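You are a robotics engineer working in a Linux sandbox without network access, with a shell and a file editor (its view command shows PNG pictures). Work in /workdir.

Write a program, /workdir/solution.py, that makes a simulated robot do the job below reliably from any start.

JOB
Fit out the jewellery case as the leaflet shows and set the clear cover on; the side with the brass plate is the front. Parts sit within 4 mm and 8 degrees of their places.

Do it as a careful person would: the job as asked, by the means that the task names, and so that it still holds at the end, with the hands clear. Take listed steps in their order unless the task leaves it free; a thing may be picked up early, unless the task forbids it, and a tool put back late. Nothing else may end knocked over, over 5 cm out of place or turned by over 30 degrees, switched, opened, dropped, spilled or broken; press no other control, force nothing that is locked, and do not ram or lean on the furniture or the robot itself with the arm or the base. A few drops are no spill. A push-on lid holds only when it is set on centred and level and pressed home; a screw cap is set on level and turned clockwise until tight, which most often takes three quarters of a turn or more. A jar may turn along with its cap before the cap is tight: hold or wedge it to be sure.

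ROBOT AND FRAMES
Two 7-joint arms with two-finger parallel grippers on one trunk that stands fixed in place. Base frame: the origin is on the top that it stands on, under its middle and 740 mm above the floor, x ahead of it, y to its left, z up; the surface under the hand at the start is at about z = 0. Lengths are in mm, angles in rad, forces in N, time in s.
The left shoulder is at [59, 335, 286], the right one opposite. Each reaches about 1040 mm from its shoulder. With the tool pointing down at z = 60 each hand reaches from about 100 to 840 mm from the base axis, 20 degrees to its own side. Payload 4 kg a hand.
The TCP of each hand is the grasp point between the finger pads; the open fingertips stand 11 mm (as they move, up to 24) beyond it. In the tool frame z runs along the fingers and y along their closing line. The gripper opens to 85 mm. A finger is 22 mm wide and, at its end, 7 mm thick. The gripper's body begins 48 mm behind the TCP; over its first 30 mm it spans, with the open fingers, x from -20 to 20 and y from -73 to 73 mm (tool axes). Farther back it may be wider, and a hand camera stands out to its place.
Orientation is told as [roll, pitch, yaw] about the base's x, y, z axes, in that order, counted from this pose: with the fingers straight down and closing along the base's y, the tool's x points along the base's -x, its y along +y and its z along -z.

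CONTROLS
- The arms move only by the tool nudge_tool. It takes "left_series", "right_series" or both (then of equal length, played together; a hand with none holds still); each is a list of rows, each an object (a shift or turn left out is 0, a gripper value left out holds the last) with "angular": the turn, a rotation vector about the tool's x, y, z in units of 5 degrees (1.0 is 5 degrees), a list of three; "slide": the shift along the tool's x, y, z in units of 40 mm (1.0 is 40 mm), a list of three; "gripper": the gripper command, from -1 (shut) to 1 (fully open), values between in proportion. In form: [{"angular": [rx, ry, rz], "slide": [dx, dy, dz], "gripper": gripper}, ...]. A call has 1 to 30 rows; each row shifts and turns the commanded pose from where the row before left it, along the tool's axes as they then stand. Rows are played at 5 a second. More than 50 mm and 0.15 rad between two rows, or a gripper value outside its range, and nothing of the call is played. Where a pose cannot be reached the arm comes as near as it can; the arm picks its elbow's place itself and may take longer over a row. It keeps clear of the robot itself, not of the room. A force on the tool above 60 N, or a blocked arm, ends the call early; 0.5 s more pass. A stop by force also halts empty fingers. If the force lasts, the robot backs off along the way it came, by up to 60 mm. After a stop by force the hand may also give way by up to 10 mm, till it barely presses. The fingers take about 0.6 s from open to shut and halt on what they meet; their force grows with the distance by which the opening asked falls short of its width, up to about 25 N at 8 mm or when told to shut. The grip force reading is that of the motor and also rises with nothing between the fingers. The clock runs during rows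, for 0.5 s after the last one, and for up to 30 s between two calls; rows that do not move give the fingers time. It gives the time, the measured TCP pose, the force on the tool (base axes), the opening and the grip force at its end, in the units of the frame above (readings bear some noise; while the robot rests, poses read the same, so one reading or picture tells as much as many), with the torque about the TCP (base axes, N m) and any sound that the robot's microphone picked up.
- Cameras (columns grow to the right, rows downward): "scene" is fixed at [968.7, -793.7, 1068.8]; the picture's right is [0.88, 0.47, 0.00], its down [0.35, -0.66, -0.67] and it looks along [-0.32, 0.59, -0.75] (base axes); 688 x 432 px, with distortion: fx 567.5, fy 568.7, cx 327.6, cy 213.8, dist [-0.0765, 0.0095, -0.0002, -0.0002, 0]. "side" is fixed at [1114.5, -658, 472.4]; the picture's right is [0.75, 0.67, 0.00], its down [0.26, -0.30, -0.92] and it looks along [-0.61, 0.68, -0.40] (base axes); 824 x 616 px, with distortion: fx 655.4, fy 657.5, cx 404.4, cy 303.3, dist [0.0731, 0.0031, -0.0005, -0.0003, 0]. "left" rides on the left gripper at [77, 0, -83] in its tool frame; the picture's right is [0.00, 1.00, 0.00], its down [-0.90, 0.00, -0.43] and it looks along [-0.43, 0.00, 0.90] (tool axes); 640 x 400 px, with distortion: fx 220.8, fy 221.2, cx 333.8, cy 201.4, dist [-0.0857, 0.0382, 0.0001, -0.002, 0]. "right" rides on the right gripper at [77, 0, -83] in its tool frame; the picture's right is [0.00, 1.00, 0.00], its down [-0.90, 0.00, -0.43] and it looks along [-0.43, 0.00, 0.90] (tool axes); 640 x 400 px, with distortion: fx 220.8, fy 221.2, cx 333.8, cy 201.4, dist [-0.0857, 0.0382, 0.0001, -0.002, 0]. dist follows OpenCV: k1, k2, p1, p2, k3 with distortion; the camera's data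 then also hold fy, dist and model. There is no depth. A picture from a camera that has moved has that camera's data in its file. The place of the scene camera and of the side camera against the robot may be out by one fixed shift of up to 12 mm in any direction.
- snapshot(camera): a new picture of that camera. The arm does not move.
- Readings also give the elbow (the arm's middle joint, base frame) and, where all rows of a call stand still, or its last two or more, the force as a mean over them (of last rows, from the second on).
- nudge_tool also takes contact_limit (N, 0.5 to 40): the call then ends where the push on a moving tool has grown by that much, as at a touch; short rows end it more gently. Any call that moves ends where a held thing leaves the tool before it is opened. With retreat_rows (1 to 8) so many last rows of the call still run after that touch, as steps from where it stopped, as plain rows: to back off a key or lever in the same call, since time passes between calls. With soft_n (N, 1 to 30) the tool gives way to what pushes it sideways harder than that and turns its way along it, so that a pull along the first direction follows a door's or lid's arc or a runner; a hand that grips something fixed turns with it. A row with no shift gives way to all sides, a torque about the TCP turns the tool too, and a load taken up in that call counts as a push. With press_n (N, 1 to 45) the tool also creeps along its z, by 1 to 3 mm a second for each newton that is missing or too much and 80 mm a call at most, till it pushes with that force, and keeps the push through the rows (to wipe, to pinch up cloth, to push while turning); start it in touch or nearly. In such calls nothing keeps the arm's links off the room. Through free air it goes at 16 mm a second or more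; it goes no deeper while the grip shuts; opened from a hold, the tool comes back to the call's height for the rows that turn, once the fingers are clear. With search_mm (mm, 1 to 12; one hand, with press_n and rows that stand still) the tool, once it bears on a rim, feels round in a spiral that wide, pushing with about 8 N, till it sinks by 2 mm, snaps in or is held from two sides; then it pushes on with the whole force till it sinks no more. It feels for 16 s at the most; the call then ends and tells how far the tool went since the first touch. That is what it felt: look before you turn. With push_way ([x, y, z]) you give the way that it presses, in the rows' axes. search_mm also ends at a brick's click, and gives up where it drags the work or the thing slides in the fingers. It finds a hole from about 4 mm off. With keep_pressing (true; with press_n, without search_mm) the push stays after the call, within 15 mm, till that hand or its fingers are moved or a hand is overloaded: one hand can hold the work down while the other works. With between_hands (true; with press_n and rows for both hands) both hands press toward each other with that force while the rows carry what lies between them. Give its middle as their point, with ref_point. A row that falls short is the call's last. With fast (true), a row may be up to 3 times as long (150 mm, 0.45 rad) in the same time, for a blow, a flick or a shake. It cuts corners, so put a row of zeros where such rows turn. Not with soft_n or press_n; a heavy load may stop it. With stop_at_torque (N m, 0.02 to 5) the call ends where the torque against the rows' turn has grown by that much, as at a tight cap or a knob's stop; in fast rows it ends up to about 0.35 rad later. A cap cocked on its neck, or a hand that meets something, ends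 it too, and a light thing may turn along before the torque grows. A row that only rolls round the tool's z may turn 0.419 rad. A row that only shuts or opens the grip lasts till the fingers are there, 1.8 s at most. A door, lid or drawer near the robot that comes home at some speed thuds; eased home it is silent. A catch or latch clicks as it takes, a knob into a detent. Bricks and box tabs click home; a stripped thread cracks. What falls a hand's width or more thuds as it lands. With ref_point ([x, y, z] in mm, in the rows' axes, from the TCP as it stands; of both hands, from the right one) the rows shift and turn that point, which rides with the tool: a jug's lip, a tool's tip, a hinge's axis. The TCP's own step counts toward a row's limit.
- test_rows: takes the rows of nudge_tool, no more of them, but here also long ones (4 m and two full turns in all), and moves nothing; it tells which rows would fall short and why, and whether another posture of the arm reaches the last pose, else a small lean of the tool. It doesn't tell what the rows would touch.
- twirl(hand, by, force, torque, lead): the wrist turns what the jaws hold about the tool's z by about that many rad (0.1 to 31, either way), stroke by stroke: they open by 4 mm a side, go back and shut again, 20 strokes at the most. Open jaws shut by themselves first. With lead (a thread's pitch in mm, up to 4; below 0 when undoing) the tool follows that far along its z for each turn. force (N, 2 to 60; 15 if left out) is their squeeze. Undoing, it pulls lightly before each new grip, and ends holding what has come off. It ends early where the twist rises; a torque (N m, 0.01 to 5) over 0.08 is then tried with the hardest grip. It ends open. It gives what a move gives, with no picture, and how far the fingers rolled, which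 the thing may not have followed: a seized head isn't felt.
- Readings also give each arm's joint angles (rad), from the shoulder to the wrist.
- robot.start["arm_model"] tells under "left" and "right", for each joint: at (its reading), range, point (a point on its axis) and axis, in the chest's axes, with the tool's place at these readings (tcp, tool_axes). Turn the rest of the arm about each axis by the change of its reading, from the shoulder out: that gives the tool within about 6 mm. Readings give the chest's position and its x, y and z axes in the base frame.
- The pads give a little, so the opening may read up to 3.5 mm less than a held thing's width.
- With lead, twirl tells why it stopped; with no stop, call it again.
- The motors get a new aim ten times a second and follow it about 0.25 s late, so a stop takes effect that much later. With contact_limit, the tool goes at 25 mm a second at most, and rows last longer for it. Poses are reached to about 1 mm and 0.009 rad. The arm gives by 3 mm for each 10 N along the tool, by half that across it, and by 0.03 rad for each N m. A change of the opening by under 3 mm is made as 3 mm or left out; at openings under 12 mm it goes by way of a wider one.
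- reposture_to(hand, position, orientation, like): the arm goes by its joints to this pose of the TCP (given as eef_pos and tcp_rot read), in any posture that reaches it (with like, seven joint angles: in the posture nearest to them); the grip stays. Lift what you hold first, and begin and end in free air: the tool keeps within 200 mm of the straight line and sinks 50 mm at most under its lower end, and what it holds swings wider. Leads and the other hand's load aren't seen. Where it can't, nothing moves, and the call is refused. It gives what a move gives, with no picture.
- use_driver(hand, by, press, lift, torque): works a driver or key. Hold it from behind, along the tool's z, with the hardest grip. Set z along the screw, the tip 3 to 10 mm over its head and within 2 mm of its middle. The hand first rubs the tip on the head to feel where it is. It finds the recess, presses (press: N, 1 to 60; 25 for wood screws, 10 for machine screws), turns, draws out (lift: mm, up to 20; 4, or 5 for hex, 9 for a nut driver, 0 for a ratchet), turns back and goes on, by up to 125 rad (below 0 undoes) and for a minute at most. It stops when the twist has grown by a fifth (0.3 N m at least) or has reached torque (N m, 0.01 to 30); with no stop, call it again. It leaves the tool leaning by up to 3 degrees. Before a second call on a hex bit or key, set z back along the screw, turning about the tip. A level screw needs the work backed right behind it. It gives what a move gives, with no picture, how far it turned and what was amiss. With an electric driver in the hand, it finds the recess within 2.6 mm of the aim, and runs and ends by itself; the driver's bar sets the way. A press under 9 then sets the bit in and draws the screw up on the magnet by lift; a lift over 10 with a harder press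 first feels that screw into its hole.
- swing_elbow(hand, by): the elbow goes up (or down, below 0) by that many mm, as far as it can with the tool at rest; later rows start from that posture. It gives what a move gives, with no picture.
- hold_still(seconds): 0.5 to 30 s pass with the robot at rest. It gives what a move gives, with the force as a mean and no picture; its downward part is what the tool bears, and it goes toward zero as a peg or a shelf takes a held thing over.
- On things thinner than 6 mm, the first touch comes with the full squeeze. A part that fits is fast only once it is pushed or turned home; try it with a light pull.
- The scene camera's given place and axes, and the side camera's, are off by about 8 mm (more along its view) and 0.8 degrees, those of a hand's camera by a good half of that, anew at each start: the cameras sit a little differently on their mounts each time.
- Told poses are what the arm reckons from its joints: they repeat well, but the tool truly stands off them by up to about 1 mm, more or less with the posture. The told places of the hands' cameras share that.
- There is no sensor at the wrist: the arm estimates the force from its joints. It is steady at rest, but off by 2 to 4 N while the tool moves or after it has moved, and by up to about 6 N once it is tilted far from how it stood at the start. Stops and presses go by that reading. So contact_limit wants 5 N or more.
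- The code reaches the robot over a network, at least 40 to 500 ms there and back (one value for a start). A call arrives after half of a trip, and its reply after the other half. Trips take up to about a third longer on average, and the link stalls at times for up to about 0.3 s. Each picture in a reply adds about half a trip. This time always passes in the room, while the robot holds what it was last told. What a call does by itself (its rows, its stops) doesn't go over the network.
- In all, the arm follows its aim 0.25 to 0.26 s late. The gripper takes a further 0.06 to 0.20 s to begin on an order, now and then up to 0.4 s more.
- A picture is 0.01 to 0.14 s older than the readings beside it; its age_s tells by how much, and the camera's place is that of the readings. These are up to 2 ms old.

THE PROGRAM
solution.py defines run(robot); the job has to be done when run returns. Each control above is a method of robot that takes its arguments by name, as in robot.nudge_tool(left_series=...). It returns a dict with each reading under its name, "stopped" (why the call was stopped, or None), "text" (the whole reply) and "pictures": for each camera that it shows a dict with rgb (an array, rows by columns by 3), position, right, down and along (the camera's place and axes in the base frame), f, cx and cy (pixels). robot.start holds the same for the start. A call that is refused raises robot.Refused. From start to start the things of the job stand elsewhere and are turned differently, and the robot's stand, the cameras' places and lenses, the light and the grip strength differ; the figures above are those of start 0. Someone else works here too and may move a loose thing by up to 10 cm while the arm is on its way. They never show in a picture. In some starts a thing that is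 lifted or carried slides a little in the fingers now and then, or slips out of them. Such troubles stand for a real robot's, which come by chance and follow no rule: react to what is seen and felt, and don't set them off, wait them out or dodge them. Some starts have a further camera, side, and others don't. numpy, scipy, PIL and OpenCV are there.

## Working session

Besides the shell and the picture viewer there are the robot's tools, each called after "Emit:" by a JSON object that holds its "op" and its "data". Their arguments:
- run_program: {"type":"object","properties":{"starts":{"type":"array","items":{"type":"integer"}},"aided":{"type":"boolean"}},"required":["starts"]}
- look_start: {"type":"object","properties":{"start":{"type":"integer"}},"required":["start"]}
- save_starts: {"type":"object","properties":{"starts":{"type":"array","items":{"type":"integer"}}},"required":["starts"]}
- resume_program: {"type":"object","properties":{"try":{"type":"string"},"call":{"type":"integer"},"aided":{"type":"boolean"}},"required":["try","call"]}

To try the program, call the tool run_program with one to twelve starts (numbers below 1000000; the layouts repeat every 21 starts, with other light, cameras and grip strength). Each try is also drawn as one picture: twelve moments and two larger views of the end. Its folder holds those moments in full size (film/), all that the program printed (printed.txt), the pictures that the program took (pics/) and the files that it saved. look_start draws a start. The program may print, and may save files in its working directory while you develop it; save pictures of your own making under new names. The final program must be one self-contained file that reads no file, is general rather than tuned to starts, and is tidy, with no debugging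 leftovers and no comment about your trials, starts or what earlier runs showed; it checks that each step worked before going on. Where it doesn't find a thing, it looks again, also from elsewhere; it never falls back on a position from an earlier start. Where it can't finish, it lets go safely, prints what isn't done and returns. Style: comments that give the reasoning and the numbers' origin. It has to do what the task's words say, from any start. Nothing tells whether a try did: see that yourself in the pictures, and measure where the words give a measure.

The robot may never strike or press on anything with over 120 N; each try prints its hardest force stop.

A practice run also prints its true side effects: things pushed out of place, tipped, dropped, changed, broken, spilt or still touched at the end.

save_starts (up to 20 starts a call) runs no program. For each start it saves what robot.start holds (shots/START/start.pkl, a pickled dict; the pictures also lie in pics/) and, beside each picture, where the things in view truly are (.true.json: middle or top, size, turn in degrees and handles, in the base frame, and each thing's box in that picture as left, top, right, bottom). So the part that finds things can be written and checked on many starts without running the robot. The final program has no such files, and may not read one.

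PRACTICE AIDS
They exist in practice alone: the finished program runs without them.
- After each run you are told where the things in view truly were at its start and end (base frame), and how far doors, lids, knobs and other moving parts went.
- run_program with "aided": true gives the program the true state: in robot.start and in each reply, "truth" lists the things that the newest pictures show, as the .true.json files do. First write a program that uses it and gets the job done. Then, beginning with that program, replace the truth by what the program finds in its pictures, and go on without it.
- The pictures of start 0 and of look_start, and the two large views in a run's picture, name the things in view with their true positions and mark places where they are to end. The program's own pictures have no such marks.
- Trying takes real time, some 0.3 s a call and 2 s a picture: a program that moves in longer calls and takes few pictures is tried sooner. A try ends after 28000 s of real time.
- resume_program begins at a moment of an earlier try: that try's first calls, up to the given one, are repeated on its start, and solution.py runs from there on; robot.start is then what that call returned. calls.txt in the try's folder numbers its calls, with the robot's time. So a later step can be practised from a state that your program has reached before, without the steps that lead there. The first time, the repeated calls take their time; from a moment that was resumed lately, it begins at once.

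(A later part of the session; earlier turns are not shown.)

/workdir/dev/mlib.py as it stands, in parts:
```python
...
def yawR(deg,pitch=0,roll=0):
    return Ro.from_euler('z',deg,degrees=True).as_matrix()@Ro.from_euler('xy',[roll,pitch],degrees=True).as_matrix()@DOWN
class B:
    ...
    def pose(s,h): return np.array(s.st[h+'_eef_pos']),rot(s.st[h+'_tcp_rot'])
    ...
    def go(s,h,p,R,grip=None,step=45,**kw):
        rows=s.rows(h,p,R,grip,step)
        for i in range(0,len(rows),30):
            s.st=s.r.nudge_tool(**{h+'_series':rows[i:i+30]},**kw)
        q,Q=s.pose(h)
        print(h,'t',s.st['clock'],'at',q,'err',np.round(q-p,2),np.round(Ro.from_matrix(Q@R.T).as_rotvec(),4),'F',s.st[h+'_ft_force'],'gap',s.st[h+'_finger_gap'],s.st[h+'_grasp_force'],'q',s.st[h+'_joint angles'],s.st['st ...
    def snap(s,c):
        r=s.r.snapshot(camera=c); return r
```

View /workdir/v/a.png

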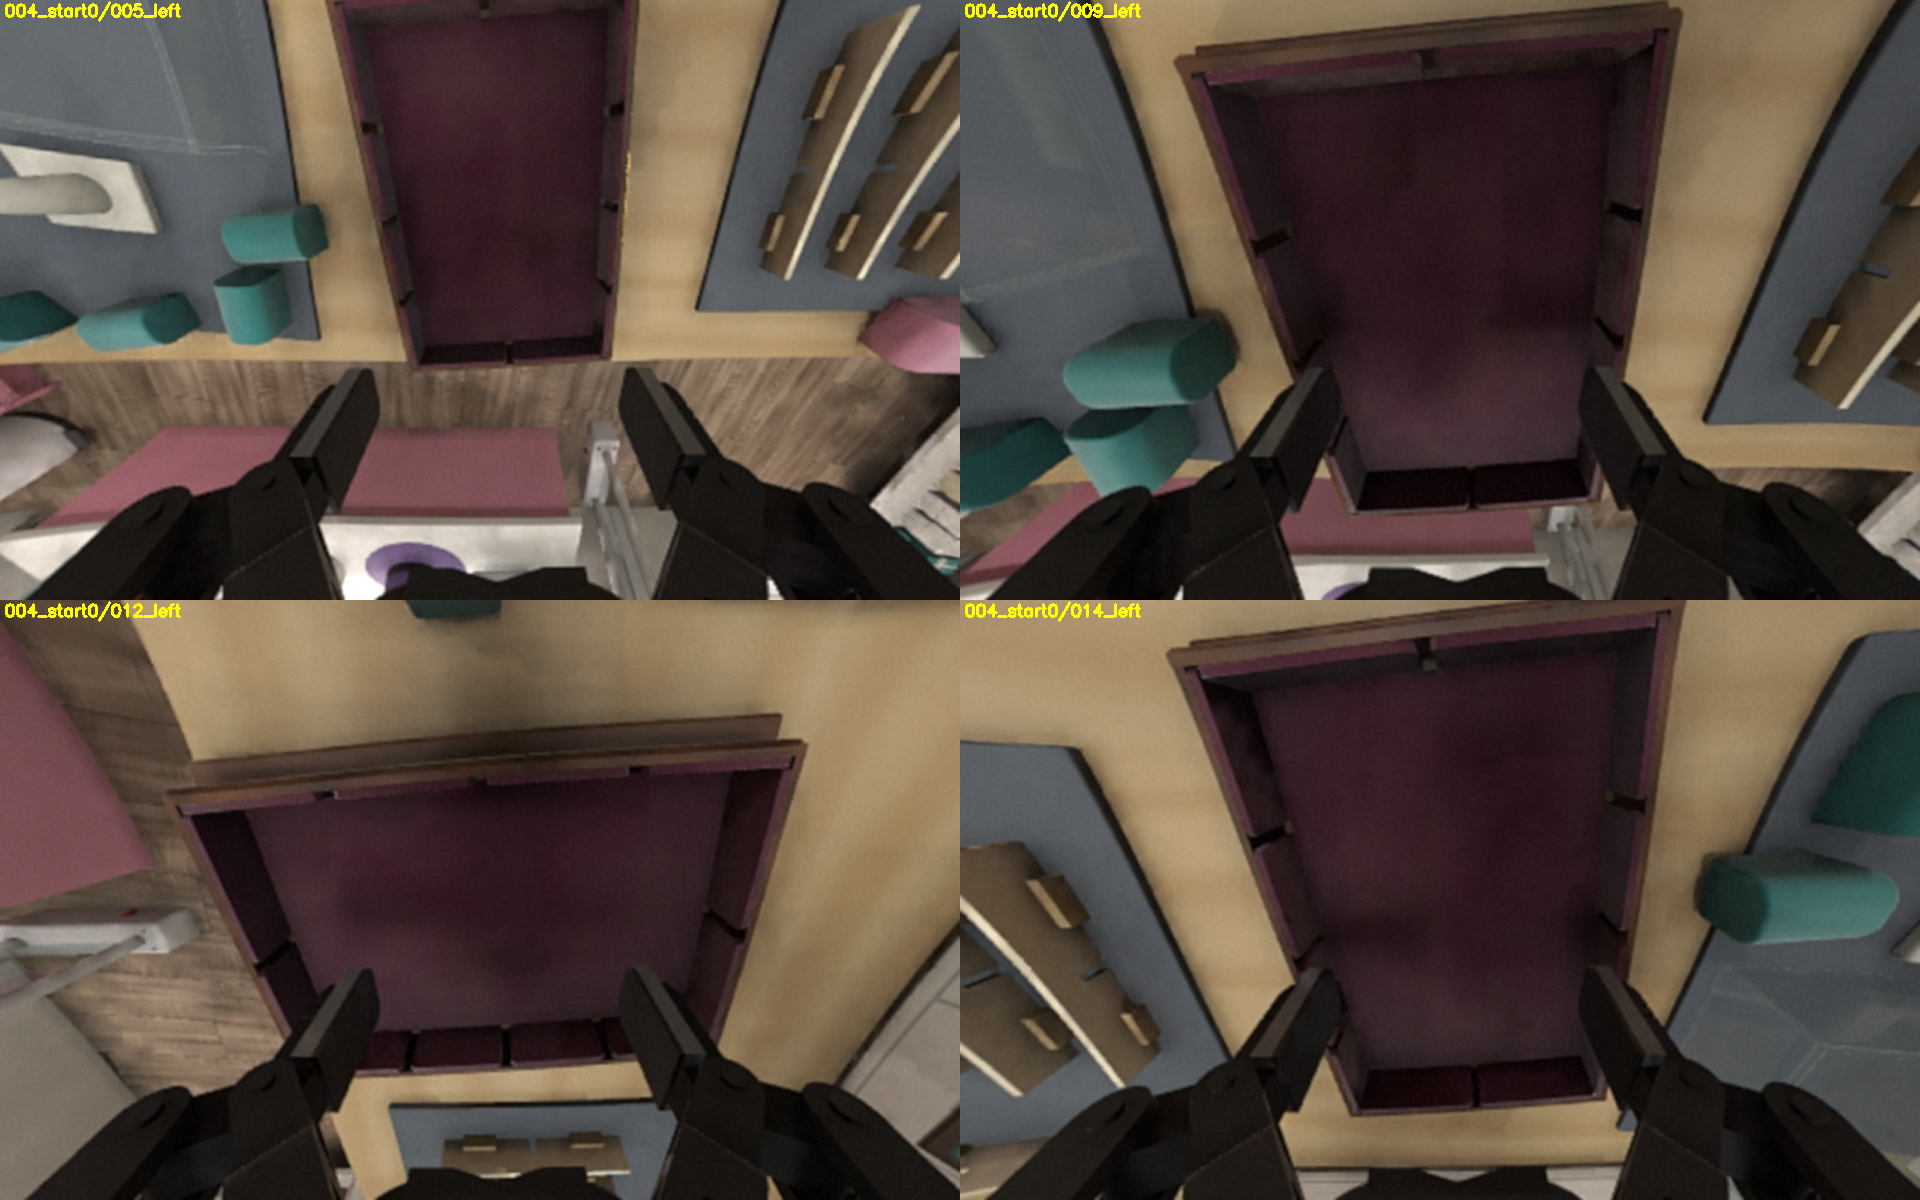

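View /workdir/v/b.png

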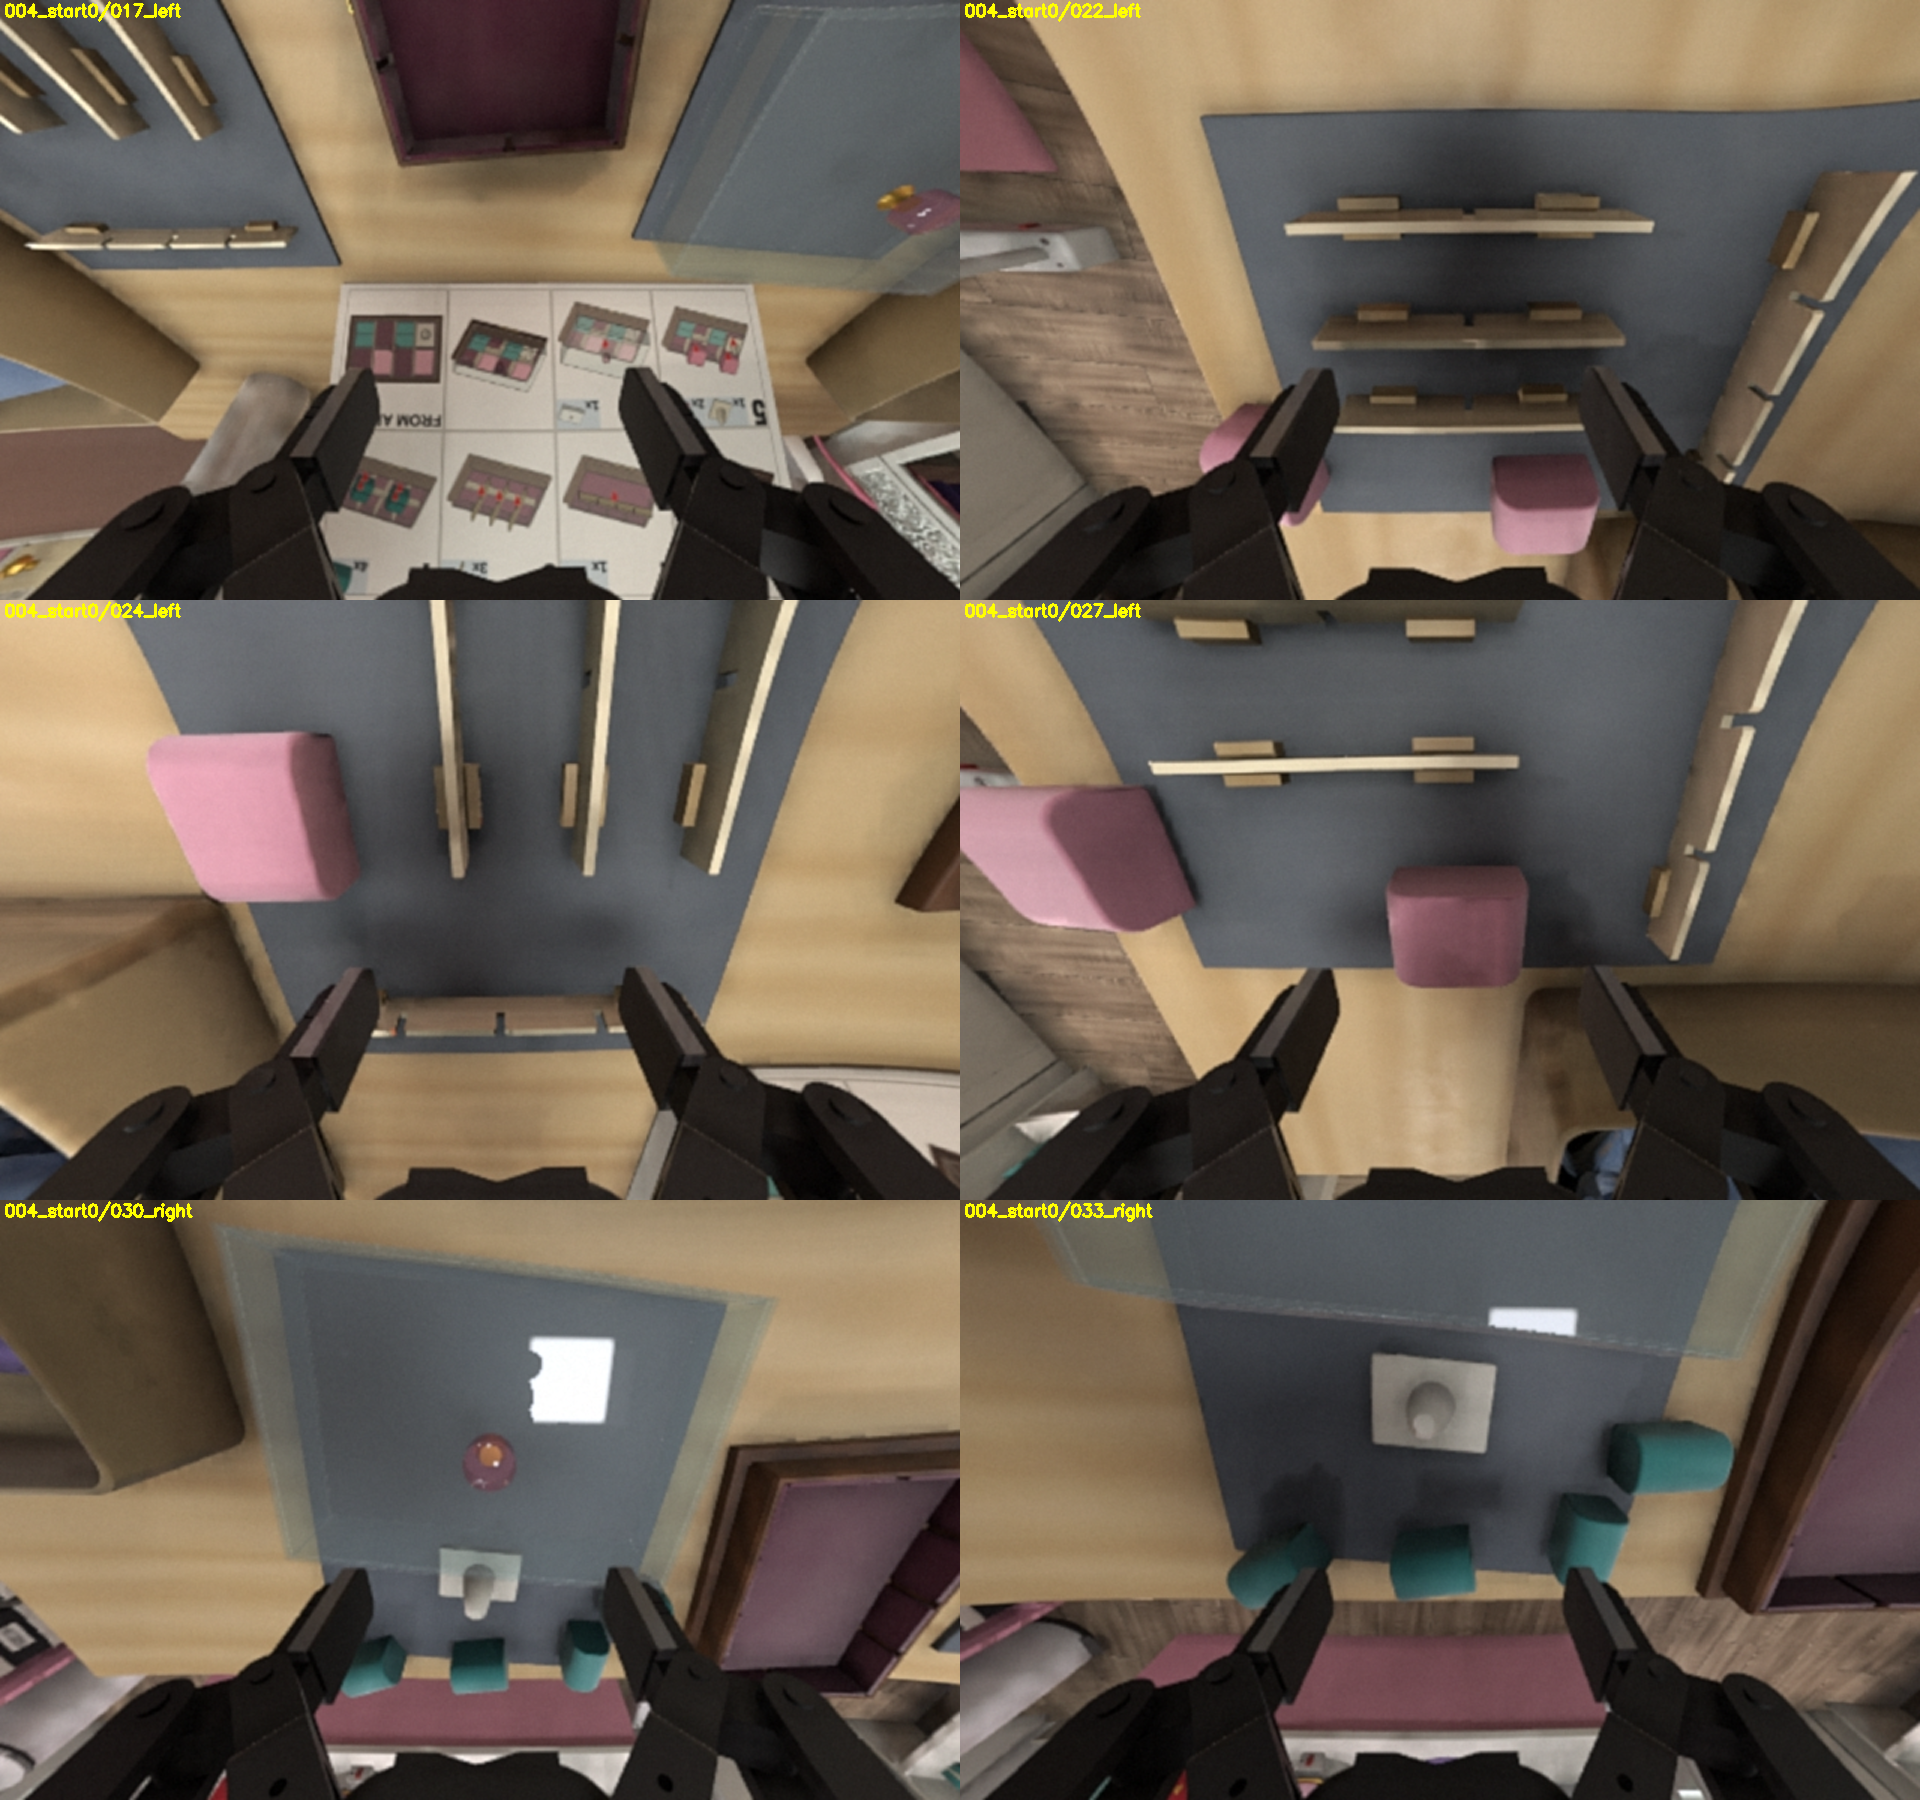

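```bash
cd /workdir; cat > solution.py <<'E'
import sys,os
sys.path.insert(0,'/workdir/dev')
from mlib import *
def run(robot):
    b=B(robot)
    def show(tag,h='left'):
        print(tag,b.st['clock'],b.st[h+'_eef_pos'],b.st[h+'_tcp_rot'],b.st[h+'_ft_force'],b.st[h+'_joint angles'])
    def n(rows,tag,**kw):
        b.st=robot.nudge_tool(left_series=rows,**kw); show(tag)
    b.go('right',[430,-400,300],yawR(-20))
    b.go('left',[520,-14,150],yawR(90))
    b.go('left',[520,-14,100],yawR(179))
    for i in range(3): n([{}],'zero')
    b.st=robot.hold_still(seconds=1); show('hold')
    for i in range(5): n([dict(slide=[0,0.2/40,0])],'y+0.2')
    for i in range(5): n([dict(slide=[0,-0.2/40,0])],'y-0.2')
    for i in range(4): n([dict(slide=[0.5/40,0,0])],'x+0.5')
    for i in range(4): n([dict(slide=[-0.5/40,0,0])],'x-0.5')
    for i in range(4): n([dict(angular=[0,0,0.0229])],'rz+.002')
    for i in range(4): n([dict(angular=[0,0,-0.0229])],'rz-.002')
    for i in range(6): n([dict(slide=[0,0,2/40])],'z+2')
    n([dict(slide=[0,0,-2/40])]*6,'z-12')
    n([dict(slide=[0,0,2/40])]*6,'z+12')
    n([dict(slide=[0,0,-2/40])]*6+[{}]*3,'z-12 rest')
    n([dict(slide=[0,0,2/40])]*6+[{}]*3,'z+12 rest')
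    n([dict(slide=[0,0,-12/40])],'z-12 1row')
    n([dict(slide=[0,0,12/40])],'z+12 lim',contact_limit=6)
    print(robot.test_rows(left_series=[dict(slide=[-10,0,0])]))
    print(robot.test_rows(left_series=[dict(slide=[1,0,0])]))
    print(robot.test_rows(left_series=[dict(slide=[10,0,0])]))
    for p,R in [([520,-14,110],yawR(184)),([560,-14,70],yawR(184)),([460,-14,70],yawR(184)),([430,-14,60],yawR(184)),([520,-14,70],yawR(230)),([520,-14,110],yawR(274)),([520,-60,62],yawR(274)),([520,30,62],yawR(274)),
                ([520,60,110],yawR(274,25)),([520,-14,110],yawR(184)),([520,-14,110],yawR(94)),([520,30,62],yawR(94)),([520,-60,110],yawR(94,25)),([520,-14,110],yawR(40))]:
        b.go('left',p,R); b.go('left',p,R); b.snap('left')
    for g in (0.5,0,-0.5,-0.9,-1):
        b.go('left',[520,150,200],yawR(90),grip=g); b.st=robot.nudge_tool(left_series=[dict(gripper=g)]); print(g,b.st['left_finger_gap'],b.st['left_grasp_force']); b.snap('left')
E
```

```text
(no output)
```

Emit:
{"op": "run_program", "data": {"starts": [21]}}

```text
start 21: the program ran to its end; ended at 122 s after 105 calls; force stops 0; side effects: none; picture: runs/005_start21/film.png
truly, at the start (base frame, mm): jewellery case middle [520.0, -14.0, 19.0], turned -176.0 degrees; long divider middle [345.0, 265.0, 18.0], turned 90.0 degrees; short divider middle [495.0, 180.0, 18.0], turned 180.0 degrees; short divider middle [495.0, 230.0, 18.0], turned 180.0 degrees; short divider middle [495.0, 280.0, 18.0], turned 180.0 degrees; ring roll middle [600.0, -368.0, 25.0], turned -66.0 degrees; ring roll middle [597.0, -275.0, 25.0], turned -82.0 degrees; ring roll middle [533.0, -155.0, 25.0], turned 93.0 degrees; ring roll middle [583.0, -188.0, 25.0], turned 174.0 degrees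; watch pillow middle [610.0, 318.0, 23.0], turned -178.0 degrees; watch pillow middle [450.0, 350.0, 25.0], turned 90.0 degrees; ring cone middle [509.0, -274.0, 30.0], turned 174.0 degrees; case cover middle [396.0, -263.0, 47.0], turned 84.0 degrees; cover board middle [464.0, -270.0, 3.0], turned 84.0 degrees; divider rack middle [450.0, 265.0, 8.0], turned 90.0 degrees; case leaflet middle [179.0, -61.0, 133.0], turned 89.0 degrees
truly, at the end (base frame, mm): jewellery case middle [520.0, -14.0, 19.0], turned -176.0 degrees; long divider middle [345.0, 265.0, 18.0], turned 90.0 degrees; short divider middle [495.0, 180.0, 18.0], turned 180.0 degrees; short divider middle [495.0, 230.0, 18.0], turned 180.0 degrees; short divider middle [495.0, 280.0, 18.0], turned 180.0 degrees; ring roll middle [600.0, -368.0, 25.0], turned -66.0 degrees; ring roll middle [597.0, -275.0, 25.0], turned -82.0 degrees; ring roll middle [533.0, -155.0, 25.0], turned 93.0 degrees; ring roll middle [583.0, -188.0, 25.0], turned 174.0 degrees; watch pillow middle [610.0, 318.0, 23.0], turned -178.0 degrees; watch pillow middle [450.0, 350.0, 25.0], turned 90.0 degrees; ring cone middle [509.0, -274.0, 30.0], turned 174.0 degrees; case cover middle [396.0, -263.0, 47.0], turned 84.0 degrees; divider rack middle [450.0, 265.0, 8.0], turned 90.0 degrees; cover board middle [464.0, -270.0, 3.0], turned 84.0 degrees; purple t-shirt middle [275.0, -544.0, 40.0], its own corners (two of the hem, then the upper outer ends) [[279.0, -464.0, 6.0], [298.0, -539.0, 5.0], [177.0, -560.0, 5.0], [348.0, -484.0, 7.0]], the middle of its top edge [223.0, -634.0, 5.0], 17% lying open
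[519.4 -13.9 110.2] err [-0.6  0.1  0.2] [-0.0003  0.004  -0.0002] F [-0.2, 0.3, 0.6] gap 85.2 0.0 q [0.679, 0.803, 0.079, 1.295, -0.068, 1.049, -0.661] None []
left t 94.8 at [520.3 -13.6 109.7] err [ 0.3  0.4 -0.3] [-0.0037 -0.0043 -0.0016] F [-0.3, -0.5, 0.8] gap 85.2 0.0 q [0.473, 0.829, -0.319, 1.293, 0.269, 1.054, 0.675] None []
left t 95.8 at [519.9 -13.9 110.2] err [-0.1  0.1  0.2] [0.0039 0.0023 0.0004] F [-0.3, 0.7, -0.6] gap 85.2 0.2 q [0.478, 0.834, -0.318, 1.281, 0.267, 1.072, 0.674] None []
left t 97.5 at [519.8  29.3  61.2] err [-0.2 -0.7 -0.8] [-0.004  -0.0003  0.0004] F [-0.4, 0.0, 0.3] gap 85.2 0.1 q [0.405, 0.85, -0.305, 1.438, 0.291, 0.895, 0.705] None []
left t 98.5 at [519.7  29.8  62.7] err [-0.3 -0.2  0.7] [-0.0019 -0.0021  0.0004] F [-0.1, 0.1, 0.5] gap 85.2 0.0 q [0.405, 0.846, -0.305, 1.44, 0.291, 0.899, 0.705] None []
left t 100.8 at [519.9 -59.4 109.6] err [-0.1  0.6 -0.4] [ 0.0071  0.0041 -0.0003] F [0.1, -0.3, -0.1] gap 85.2 0.0 q [0.192, 0.826, -0.572, 1.527, 0.108, 0.616, 0.869] None []
left t 101.8 at [520.6 -60.1 109.8] err [ 0.6 -0.1 -0.2] [-0.0017 -0.0001  0.0004] F [-1.6, 0.8, 0.3] gap 85.2 0.2 q [0.187, 0.827, -0.578, 1.532, 0.106, 0.604, 0.874] None []
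left t 104.8 at [519.8 -14.  110.4] err [-0.2  0.   0.4] [ 0.      0.     -0.0031] F [0.3, 1.4, 0.6] gap 85.2 0.1 q [0.349, 0.887, -0.588, 1.279, 0.499, 1.121, 1.466] None []
left t 105.9 at [519.9 -13.9 110.4] err [-0.1  0.1  0.4] [ 0.      0.     -0.0011] F [0.1, 1.3, 0.6] gap 85.2 0.0 q [0.349, 0.887, -0.588, 1.279, 0.497, 1.121, 1.464] None []
left t 108.6 at [519.3 150.3 198.7] err [-0.7  0.3 -1.3] [-0.002  -0.003   0.0052] F [-1.2, 0.3, 0.5] gap 64.4 0.0 q [0.096, 0.571, -0.442, 1.499, 0.258, 1.124, 0.977] None []
0.5 64.4 0.1
left t 111.6 at [519.9 150.3 200.3] err [-0.1  0.3  0.3] [-0.003   0.     -0.0038] F [-0.2, -1.0, -0.4] gap 42.3 0.0 q [0.094, 0.572, -0.445, 1.492, 0.257, 1.133, 0.99] None []
0 42.3 0.1
left t 114.5 at [519.9 150.3 200.2] err [-0.1  0.3  0.2] [-0.003   0.     -0.0038] F [-0.1, -0.9, -0.3] gap 21.2 0.0 q [0.094, 0.572, -0.445, 1.492, 0.257, 1.133, 0.99] None []
-0.5 21.2 0.1
left t 117.5 at [520.7 149.6 199.4] err [ 0.7 -0.4 -0.6] [0.004  0.006  0.0052] F [-0.6, 1.2, -0.2] gap 4.8 0.1 q [0.103, 0.579, -0.44, 1.482, 0.26, 1.143, 0.977] None []
-0.9 4.8 0.1
left t 120.5 at [519.4 149.8 200.2] err [-0.6 -0.2  0.2] [ 0.002  -0.007   0.0052] F [0.3, 0.6, -0.1] gap 0.0 18.5 q [0.101, 0.569, -0.44, 1.499, 0.262, 1.126, 0.974] None []
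-1 0.0 18.6
```

```bash
cd /workdir; head -56 runs/005_start21/printed.txt | cut -c1-420; ls runs/005_start21/pics/*.png | xargs -n1 basename | tr '\n' ' '
```

```text
right t 1.6 at [ 429.2 -400.1  299.6] err [-0.8 -0.1 -0.4] [0.     0.     0.0001] F [0.3, -0.4, 0.0] gap 85.2 0.0 q [-1.11, 0.527, -1.422, 1.656, 0.527, 1.422, 2.417] None []
left t 4.9 at [520.  -14.2 149.2] err [ 0.  -0.2 -0.8] [-0.002  -0.      0.0052] F [-0.5, 1.3, 1.3] gap 85.2 0.1 q [0.469, 0.787, -0.333, 1.241, 0.255, 1.154, 0.752] None []
left t 8.2 at [520.1 -13.4 100.5] err [0.1 0.6 0.5] [ 0.      0.002  -0.0011] F [0.5, 0.2, 0.9] gap 85.2 0.0 q [0.668, 0.815, 0.058, 1.306, -0.049, 1.023, -0.585] None []
zero 9.2 [520.1, -13.6, 100.4] [0.0, -0.002, 3.121] [0.1, 0.3, 0.8] [0.668, 0.815, 0.056, 1.306, -0.049, 1.025, -0.583]
zero 10.2 [520.1, -13.6, 100.5] [0.0, -0.002, 3.121] [0.0, 0.4, 1.0] [0.668, 0.815, 0.056, 1.306, -0.049, 1.025, -0.583]
zero 11.3 [520.1, -13.6, 100.5] [0.0, -0.002, 3.121] [0.0, 0.1, 1.0] [0.668, 0.815, 0.056, 1.306, -0.049, 1.025, -0.583]
hold 13.1 [520.1, -13.6, 100.5] [0.0, -0.002, 3.121] [0.0, 0.5, 0.8] [0.668, 0.815, 0.056, 1.306, -0.049, 1.025, -0.583]
y+0.2 14.2 [520.1, -13.6, 100.5] [0.0, -0.002, 3.121] [0.0, 0.4, 0.8] [0.668, 0.815, 0.056, 1.306, -0.049, 1.025, -0.583]
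y+0.2 15.2 [520.1, -13.6, 100.5] [0.0, -0.002, 3.121] [0.0, 0.4, 0.9] [0.668, 0.815, 0.056, 1.306, -0.049, 1.025, -0.583]
y+0.2 16.2 [520.1, -13.6, 100.5] [0.0, -0.002, 3.121] [-0.1, 0.3, 0.9] [0.668, 0.815, 0.056, 1.306, -0.049, 1.025, -0.583]
y+0.2 17.4 [520.1, -13.6, 100.5] [0.0, -0.002, 3.121] [0.0, 0.4, 1.1] [0.668, 0.815, 0.056, 1.306, -0.049, 1.025, -0.583]
y+0.2 18.4 [520.1, -13.6, 100.5] [0.0, -0.002, 3.121] [-0.1, 0.4, 0.8] [0.668, 0.815, 0.056, 1.306, -0.049, 1.025, -0.583]
y-0.2 19.5 [520.1, -13.6, 100.5] [0.0, -0.002, 3.121] [0.0, 0.4, 0.9] [0.668, 0.815, 0.056, 1.306, -0.049, 1.025, -0.583]
y-0.2 20.6 [520.1, -13.6, 100.5] [0.0, -0.002, 3.121] [0.0, 0.4, 0.9] [0.668, 0.815, 0.056, 1.306, -0.049, 1.025, -0.583]
y-0.2 21.6 [520.1, -13.6, 100.5] [0.0, -0.002, 3.121] [-0.1, 0.3, 1.0] [0.668, 0.815, 0.056, 1.306, -0.049, 1.025, -0.583]
y-0.2 22.8 [520.1, -13.6, 100.5] [0.0, -0.002, 3.121] [0.0, 0.5, 1.0] [0.668, 0.815, 0.056, 1.306, -0.049, 1.025, -0.583]
y-0.2 23.8 [520.1, -13.6, 100.5] [0.0, -0.002, 3.121] [0.0, 0.4, 0.8] [0.668, 0.815, 0.056, 1.306, -0.049, 1.025, -0.583]
x+0.5 24.8 [521.0, -13.1, 100.6] [0.0, -0.002, 3.121] [-0.8, -0.3, 0.2] [0.667, 0.815, 0.056, 1.304, -0.049, 1.025, -0.581]
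x+0.5 25.8 [520.9, -13.2, 100.4] [0.0, -0.002, 3.121] [-0.8, -0.3, 0.1] [0.667, 0.817, 0.056, 1.304, -0.049, 1.025, -0.581]
x+0.5 26.8 [520.9, -13.1, 100.5] [0.0, -0.002, 3.121] [-0.9, -0.4, 0.2] [0.667, 0.817, 0.056, 1.304, -0.049, 1.025, -0.581]
x+0.5 27.9 [522.5, -13.4, 100.3] [0.0, -0.002, 3.121] [-0.7, 0.4, -1.1] [0.667, 0.819, 0.056, 1.297, -0.049, 1.028, -0.581]
x-0.5 28.9 [522.3, -13.4, 100.4] [0.0, -0.002, 3.121] [-0.7, 0.4, -1.1] [0.667, 0.819, 0.056, 1.299, -0.049, 1.028, -0.581]
x-0.5 30.0 [520.9, -13.1, 100.4] [0.0, -0.002, 3.121] [0.0, -0.2, -0.6] [0.667, 0.815, 0.056, 1.304, -0.049, 1.025, -0.581]
x-0.5 31.0 [521.0, -13.1, 100.4] [0.0, -0.002, 3.121] [0.0, -0.2, -0.5] [0.667, 0.817, 0.056, 1.304, -0.049, 1.025, -0.581]
x-0.5 32.0 [520.0, -13.7, 100.3] [0.0, -0.002, 3.121] [0.6, -1.1, 0.3] [0.668, 0.815, 0.056, 1.306, -0.049, 1.023, -0.583]
rz+.002 33.0 [520.2, -13.6, 100.4] [0.0, -0.002, 3.121] [0.5, -1.0, 0.3] [0.668, 0.815, 0.056, 1.306, -0.049, 1.023, -0.583]
rz+.002 34.3 [520.2, -13.6, 100.4] [0.0, -0.002, 3.121] [0.4, -1.1, 0.3] [0.668, 0.815, 0.056, 1.306, -0.049, 1.023, -0.583]
rz+.002 35.4 [520.2, -13.6, 100.3] [0.0, -0.002, 3.112] [-0.3, -1.2, -0.1] [0.667, 0.815, 0.054, 1.306, -0.045, 1.023, -0.576]
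rz+.002 36.4 [520.2, -13.6, 100.3] [0.0, -0.002, 3.112] [-0.3, -1.3, -0.2] [0.668, 0.815, 0.054, 1.306, -0.047, 1.023, -0.576]
rz-.002 37.5 [520.2, -13.6, 100.3] [0.0, -0.002, 3.112] [-0.3, -1.1, -0.2] [0.668, 0.815, 0.054, 1.306, -0.047, 1.023, -0.576]
rz-.002 38.5 [520.2, -13.6, 100.3] [0.0, -0.002, 3.112] [-0.3, -1.2, -0.4] [0.668, 0.815, 0.054, 1.306, -0.047, 1.023, -0.576]
rz-.002 39.5 [520.2, -13.6, 100.3] [0.0, -0.002, 3.112] [-0.3, -1.3, -0.2] [0.668, 0.815, 0.054, 1.306, -0.047, 1.023, -0.576]
rz-.002 40.5 [520.1, -13.6, 100.3] [0.0, -0.002, 3.121] [0.0, -1.2, -0.2] [0.668, 0.815, 0.056, 1.306, -0.049, 1.023, -0.583]
z+2 41.5 [520.0, -13.6, 97.9] [-0.001, -0.002, 3.121] [0.4, 0.6, 0.6] [0.668, 0.819, 0.056, 1.307, -0.049, 1.019, -0.583]
z+2 42.5 [519.9, -13.7, 95.9] [-0.001, -0.002, 3.121] [-0.9, 0.4, 0.5] [0.668, 0.82, 0.056, 1.309, -0.049, 1.014, -0.583]
z+2 43.5 [520.0, -13.6, 93.9] [-0.001, -0.002, 3.121] [-0.3, 0.0, -0.8] [0.668, 0.824, 0.056, 1.311, -0.049, 1.009, -0.583]
z+2 44.6 [520.1, -13.7, 91.9] [0.0, -0.002, 3.121] [-1.0, 0.2, 2.0] [0.668, 0.826, 0.056, 1.314, -0.049, 1.005, -0.583]
z+2 45.7 [520.1, -13.6, 90.2] [0.0, -0.002, 3.121] [-0.6, 0.4, 1.6] [0.668, 0.829, 0.056, 1.314, -0.049, 1.002, -0.583]
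z+2 46.8 [519.8, -13.0, 88.3] [-0.001, -0.002, 3.121] [-0.2, -0.4, 0.8] [0.668, 0.831, 0.056, 1.318, -0.049, 0.997, -0.583]
z-12 48.9 [520.0, -13.4, 100.9] [0.0, 0.0, 3.121] [-1.0, 0.7, -0.9] [0.668, 0.813, 0.056, 1.307, -0.047, 1.023, -0.583]
z+12 51.0 [520.0, -13.5, 88.5] [-0.001, -0.002, 3.121] [-0.4, -0.7, 0.8] [0.668, 0.831, 0.056, 1.318, -0.049, 0.997, -0.583]
z-12 rest 53.6 [519.6, -13.1, 100.6] [0.0, -0.002, 3.121] [0.3, 0.0, -2.1] [0.668, 0.813, 0.056, 1.307, -0.047, 1.023, -0.583]
z+12 rest 56.2 [519.6, -12.9, 88.5] [0.0, -0.002, 3.121] [-0.1, -0.7, 0.9] [0.668, 0.829, 0.056, 1.319, -0.049, 0.995, -0.583]
z-12 1row 57.3 [520.4, -12.7, 100.7] [-0.001, -0.002, 3.121] [-0.7, 1.4, 0.1] [0.667, 0.815, 0.056, 1.307, -0.047, 1.023, -0.583]
z+12 lim 58.6 [520.2, -13.4, 88.5] [0.0, -0.002, 3.121] [-0.2, -0.5, 0.2] [0.668, 0.831, 0.054, 1.316, -0.049, 0.998, -0.583]
{'stopped': None, 'text': 'every row is in reach', 'every row is in reach': '', 'pictures': {}}
{'stopped': None, 'text': 'every row is in reach', 'every row is in reach': '', 'pictures': {}}
{'stopped': None, 'text': 'left hand would fall short: row 1 (row 1: joint 4 at its end (1 is at the shoulder); short by 221.0 mm and 0.0 rad; no clear posture reaches the last pose from here)', 'left hand would fall short': 'row 1 (row 1: joint 4 at its end (1 is at the shoulder); short by 221.0 mm and 0.0 rad; no clear posture reaches the last pose from here)', 'pictures': {}}
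left t 60.6 at [519.2 -14.1 110. ] err [-0.8 -0.1  0. ] [ 0.0053 -0.0047 -0.0052] F [0.5, -0.3, -0.2] gap 85.2 0.0 q [0.688, 0.801, 0.082, 1.3, -0.059, 1.042, -0.665] None []
left t 61.7 at [520.3 -13.6 109.7] err [ 0.3  0.4 -0.3] [0.0018 0.0031 0.0018] F [-0.9, 0.1, 0.1] gap 85.2 0.0 q [0.681, 0.805, 0.08, 1.293, -0.066, 1.049, -0.663] None []
left t 63.5 at [560.8 -14.8  70.1] err [ 0.8 -0.8  0.1] [-0.0022  0.0029  0.0018] F [-1.2, 0.9, -0.2] gap 85.2 0.0 q [0.635, 0.927, 0.075, 1.173, -0.073, 1.044, -0.623] None []
left t 64.5 at [559.5 -13.6  69.7] err [-0.5  0.4 -0.3] [-0.002  -0.0001  0.0018] F [-0.8, -0.3, 0.7] gap 85.2 0.1 q [0.635, 0.923, 0.077, 1.185, -0.073, 1.037, -0.623] None []
left t 66.5 at [459.8 -13.9  70.4] err [-0.2  0.1  0.4] [-0.0038 -0.0033  0.0018] F [0.6, 0.0, 0.7] gap 85.2 0.0 q [0.754, 0.764, 0.077, 1.536, -0.072, 0.84, -0.723] None []
left t 67.6 at [460.2 -14.2  70.2] err [ 0.2 -0.2  0.2] [ 0.0047  0.0053 -0.0072] F [1.0, -0.6, -0.2] gap 85.2 0.0 q [0.752, 0.771, 0.075, 1.52, -0.068, 0.859, -0.716] None []
left t 69.1 at [430.3 -13.6  59.6] err [ 0.3  0.4 -0.4] [ 0.0026 -0.0088  0.0038] F [0.8, 0.4, -1.0] gap 85.2 0.0 q [0.801, 0.744, 0.082, 1.632, -0.068, 0.764, -0.764] None []
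left t 70.1 at [429.8 -14.1  59.1] err [-0.2 -0.1 -0.9] [-0.001  -0.0001  0.0018] F [0.5, 0.9, -0.8] gap 85.2 0.0 q [0.792, 0.747, 0.073, 1.627, -0.075, 0.77, -0.756] None []
000_left.png 000_right.png 000_scene.png 000_side.png 062_left.png 065_left.png 069_left.png 072_left.png 076_left.png 079_left.png 083_left.png 086_left.png 090_left.png 094_left.png 097_left.png 101_left.png 105_left.png 108_left.png 112_left.png 115_left.png 119_left.png 122_left.png 126_left.png 
```

```bash
cd /workdir; cat > solution.py <<'E'
import sys,os
sys.path.insert(0,'/workdir/dev')
from mlib import *
def run(robot):
    b=B(robot)
    last=[None]
    def n(rows,tag,**kw):
        p0,R0=b.pose('left')
        b.st=robot.nudge_tool(left_series=rows,**kw); p,R=b.pose('left')
        print(tag,p,np.round(np.degrees(b.st['left_tcp_rot']),1),'d tool',np.round(R0.T@(p-p0),1),np.round(np.degrees(Ro.from_matrix(R0.T@R).as_rotvec()),1))
    b.go('left',[520,100,150],yawR(120))
    for d in (0.7,0.7,0.7,0.7,0.7,-0.7,-0.7,-0.7,-0.7,-0.7,1.3,-1.1,1.3,-1.1,1.3,-1.1,3.2,-3.0,3.2,-3.0,3.2,-3.0): n([dict(angular=[0,0,d/5])],f'rz{d}')
    for d in (1.3,1.3,1.3,1.3,-1.3,-1.3,-1.3,-1.3,3.3,-3,3.3,-3,3.3,-3,3.3,-3): n([dict(slide=[0,d/40,0])],f'y{d}')
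    for d in (0.7,0.7,0.7,-0.7,-0.7,-0.7): n([dict(angular=[d/5,0,0])],f'rx{d}')
    for d in (0.4,)*6: n([dict(slide=[0,d/40,0])],f'y{d}')
    for d in (0.3,)*6: n([dict(slide=[0,d/40,0])],f'y{d}')
    for d in (0.3,)*6: n([dict(slide=[0,d/40,4/40]),dict(slide=[0,0,-4/40])],f'y{d}+z')
    for d in (0.15,)*6: n([dict(angular=[0,0,(d+3)/5]),dict(angular=[0,0,-3/5])],f'rz{d}+-3')
E
```

```text
(no output)
```

Emit:
{"op": "run_program", "data": {"starts": [21], "aided": true}}

```text
start 21: the program ran to its end; ended at 77 s after 69 calls; force stops 0; side effects: none; picture: runs/006_start21/film.png
truly, at the start (base frame, mm): jewellery case middle [520.0, -14.0, 19.0], turned -176.0 degrees; long divider middle [345.0, 265.0, 18.0], turned 90.0 degrees; short divider middle [495.0, 180.0, 18.0], turned 180.0 degrees; short divider middle [495.0, 230.0, 18.0], turned 180.0 degrees; short divider middle [495.0, 280.0, 18.0], turned 180.0 degrees; ring roll middle [600.0, -368.0, 25.0], turned -66.0 degrees; ring roll middle [597.0, -275.0, 25.0], turned -82.0 degrees; ring roll middle [533.0, -155.0, 25.0], turned 93.0 degrees; ring roll middle [583.0, -188.0, 25.0], turned 174.0 degrees; watch pillow middle [610.0, 318.0, 23.0], turned -178.0 degrees; watch pillow middle [450.0, 350.0, 25.0], turned 90.0 degrees; ring cone middle [509.0, -274.0, 30.0], turned 174.0 degrees; case cover middle [396.0, -263.0, 47.0], turned 84.0 degrees; cover board middle [464.0, -270.0, 3.0], turned 84.0 degrees; divider rack middle [450.0, 265.0, 8.0], turned 90.0 degrees; case leaflet middle [179.0, -61.0, 133.0], turned 89.0 degrees
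truly, at the end (base frame, mm): jewellery case middle [520.0, -14.0, 19.0], turned -176.0 degrees; long divider middle [345.0, 265.0, 18.0], turned 90.0 degrees; short divider middle [495.0, 180.0, 18.0], turned 180.0 degrees; short divider middle [495.0, 230.0, 18.0], turned 180.0 degrees; short divider middle [495.0, 280.0, 18.0], turned 180.0 degrees; ring roll middle [600.0, -368.0, 25.0], turned -66.0 degrees; ring roll middle [597.0, -275.0, 25.0], turned -82.0 degrees; ring roll middle [533.0, -155.0, 25.0], turned 93.0 degrees; ring roll middle [583.0, -188.0, 25.0], turned 174.0 degrees; watch pillow middle [610.0, 318.0, 23.0], turned -178.0 degrees; watch pillow middle [450.0, 350.0, 25.0], turned 90.0 degrees; ring cone middle [509.0, -274.0, 30.0], turned 174.0 degrees; case cover middle [396.0, -263.0, 47.0], turned 84.0 degrees; divider rack middle [450.0, 265.0, 8.0], turned 90.0 degrees; cover board middle [464.0, -270.0, 3.0], turned 84.0 degrees; case leaflet middle [179.0, -61.0, 133.0], turned 89.0 degrees
0. ]
rx-0.7 [518.6  99.8 150. ] [-8.000e-01 -1.000e-01  1.188e+02] d tool [ 0.1  0.4 -0.3] [-0.8  0.1  0.1]
rx-0.7 [518.5  99.5 150.1] [ 0.000e+00 -1.000e-01  1.188e+02] d tool [ 0.2  0.2 -0.1] [-0.8  0.   0.1]
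y0.4 [518.6  99.6 150. ] [ 0.000e+00 -1.000e-01  1.188e+02] d tool [-0.  -0.1  0.1] [0. 0. 0.]
y0.4 [518.6  99.5 150. ] [ 0.000e+00 -1.000e-01  1.188e+02] d tool [ 0.1  0.  -0. ] [0. 0. 0.]
y0.4 [517.8  98.9 149.9] [ 0.000e+00 -1.000e-01  1.188e+02] d tool [0.1 1.  0.1] [0. 0. 0.]
y0.4 [517.9  99.  150. ] [ 0.000e+00 -1.000e-01  1.188e+02] d tool [-0.  -0.1 -0.1] [0. 0. 0.]
y0.4 [517.9  99.  150. ] [ 0.000e+00 -1.000e-01  1.188e+02] d tool [0. 0. 0.] [0. 0. 0.]
y0.4 [516.8  98.5 149.9] [ 0.000e+00 -1.000e-01  1.188e+02] d tool [-0.1  1.2  0.1] [0. 0. 0.]
y0.3 [516.8  98.6 149.9] [ 0.000e+00 -1.000e-01  1.188e+02] d tool [-0.1 -0.   0. ] [0. 0. 0.]
y0.3 [516.8  98.6 149.9] [ 0.000e+00 -1.000e-01  1.188e+02] d tool [0. 0. 0.] [0. 0. 0.]
y0.3 [515.7  97.9 149.8] [ 0.000e+00 -1.000e-01  1.188e+02] d tool [0.1 1.3 0.1] [0. 0. 0.]
y0.3 [515.8  97.9 149.8] [ 0.000e+00 -1.000e-01  1.188e+02] d tool [ 0.  -0.1 -0. ] [0. 0. 0.]
y0.3 [515.8  97.9 149.8] [ 0.000e+00 -1.000e-01  1.188e+02] d tool [0. 0. 0.] [0. 0. 0.]
y0.3 [515.1  97.3 149.8] [ 0.000e+00 -1.000e-01  1.188e+02] d tool [ 0.2  0.9 -0. ] [0. 0. 0.]
y0.3+z [515.1  97.3 149.5] [ 0.000e+00 -1.000e-01  1.188e+02] d tool [0.  0.  0.3] [0. 0. 0.]
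y0.3+z [514.8  97.9 149.8] [ 0.000e+00 -1.000e-01  1.188e+02] d tool [-0.7 -0.  -0.3] [0. 0. 0.]
y0.3+z [514.5  97.6 149.9] [ 0.000e+00 -1.000e-01  1.188e+02] d tool [ 0.1  0.4 -0.1] [0. 0. 0.]
y0.3+z [513.9  97.9 149.5] [ 1.000e-01 -1.000e-01  1.188e+02] d tool [-0.6  0.4  0.4] [-0.1  0.   0. ]
y0.3+z [514.   97.5 149.8] [ 0.000e+00 -1.000e-01  1.188e+02] d tool [ 0.4  0.1 -0.3] [ 0.1 -0.  -0. ]
y0.3+z [513.5  96.7 149.8] [ 0.000e+00 -1.000e-01  1.188e+02] d tool [ 0.5  0.8 -0. ] [0. 0. 0.]
rz0.15+-3 [513.5  96.7 149.2] [ 0.000e+00 -1.000e-01  1.186e+02] d tool [0.  0.  0.6] [0.  0.  0.2]
rz0.15+-3 [513.8  96.8 149.4] [-1.000e-01 -1.000e-01  1.186e+02] d tool [ 0.1 -0.3 -0.2] [ 0.1  0.  -0. ]
rz0.15+-3 [513.9  96.9 149.7] [-1.000e-01 -1.000e-01  1.184e+02] d tool [-0.  -0.1 -0.3] [0.  0.  0.2]
rz0.15+-3 [513.5  96.6 149.1] [-1.000e-01 -1.000e-01  1.182e+02] d tool [0.1 0.5 0.6] [0.  0.  0.2]
rz0.15+-3 [513.5  96.6 149.5] [ -0.2   0.  117.9] d tool [-0.  -0.  -0.4] [0.1 0.1 0.3]
rz0.15+-3 [513.6  96.7 149.7] [ -0.2   0.  117.9] d tool [-0.  -0.1 -0.2] [0. 0. 0.]
```

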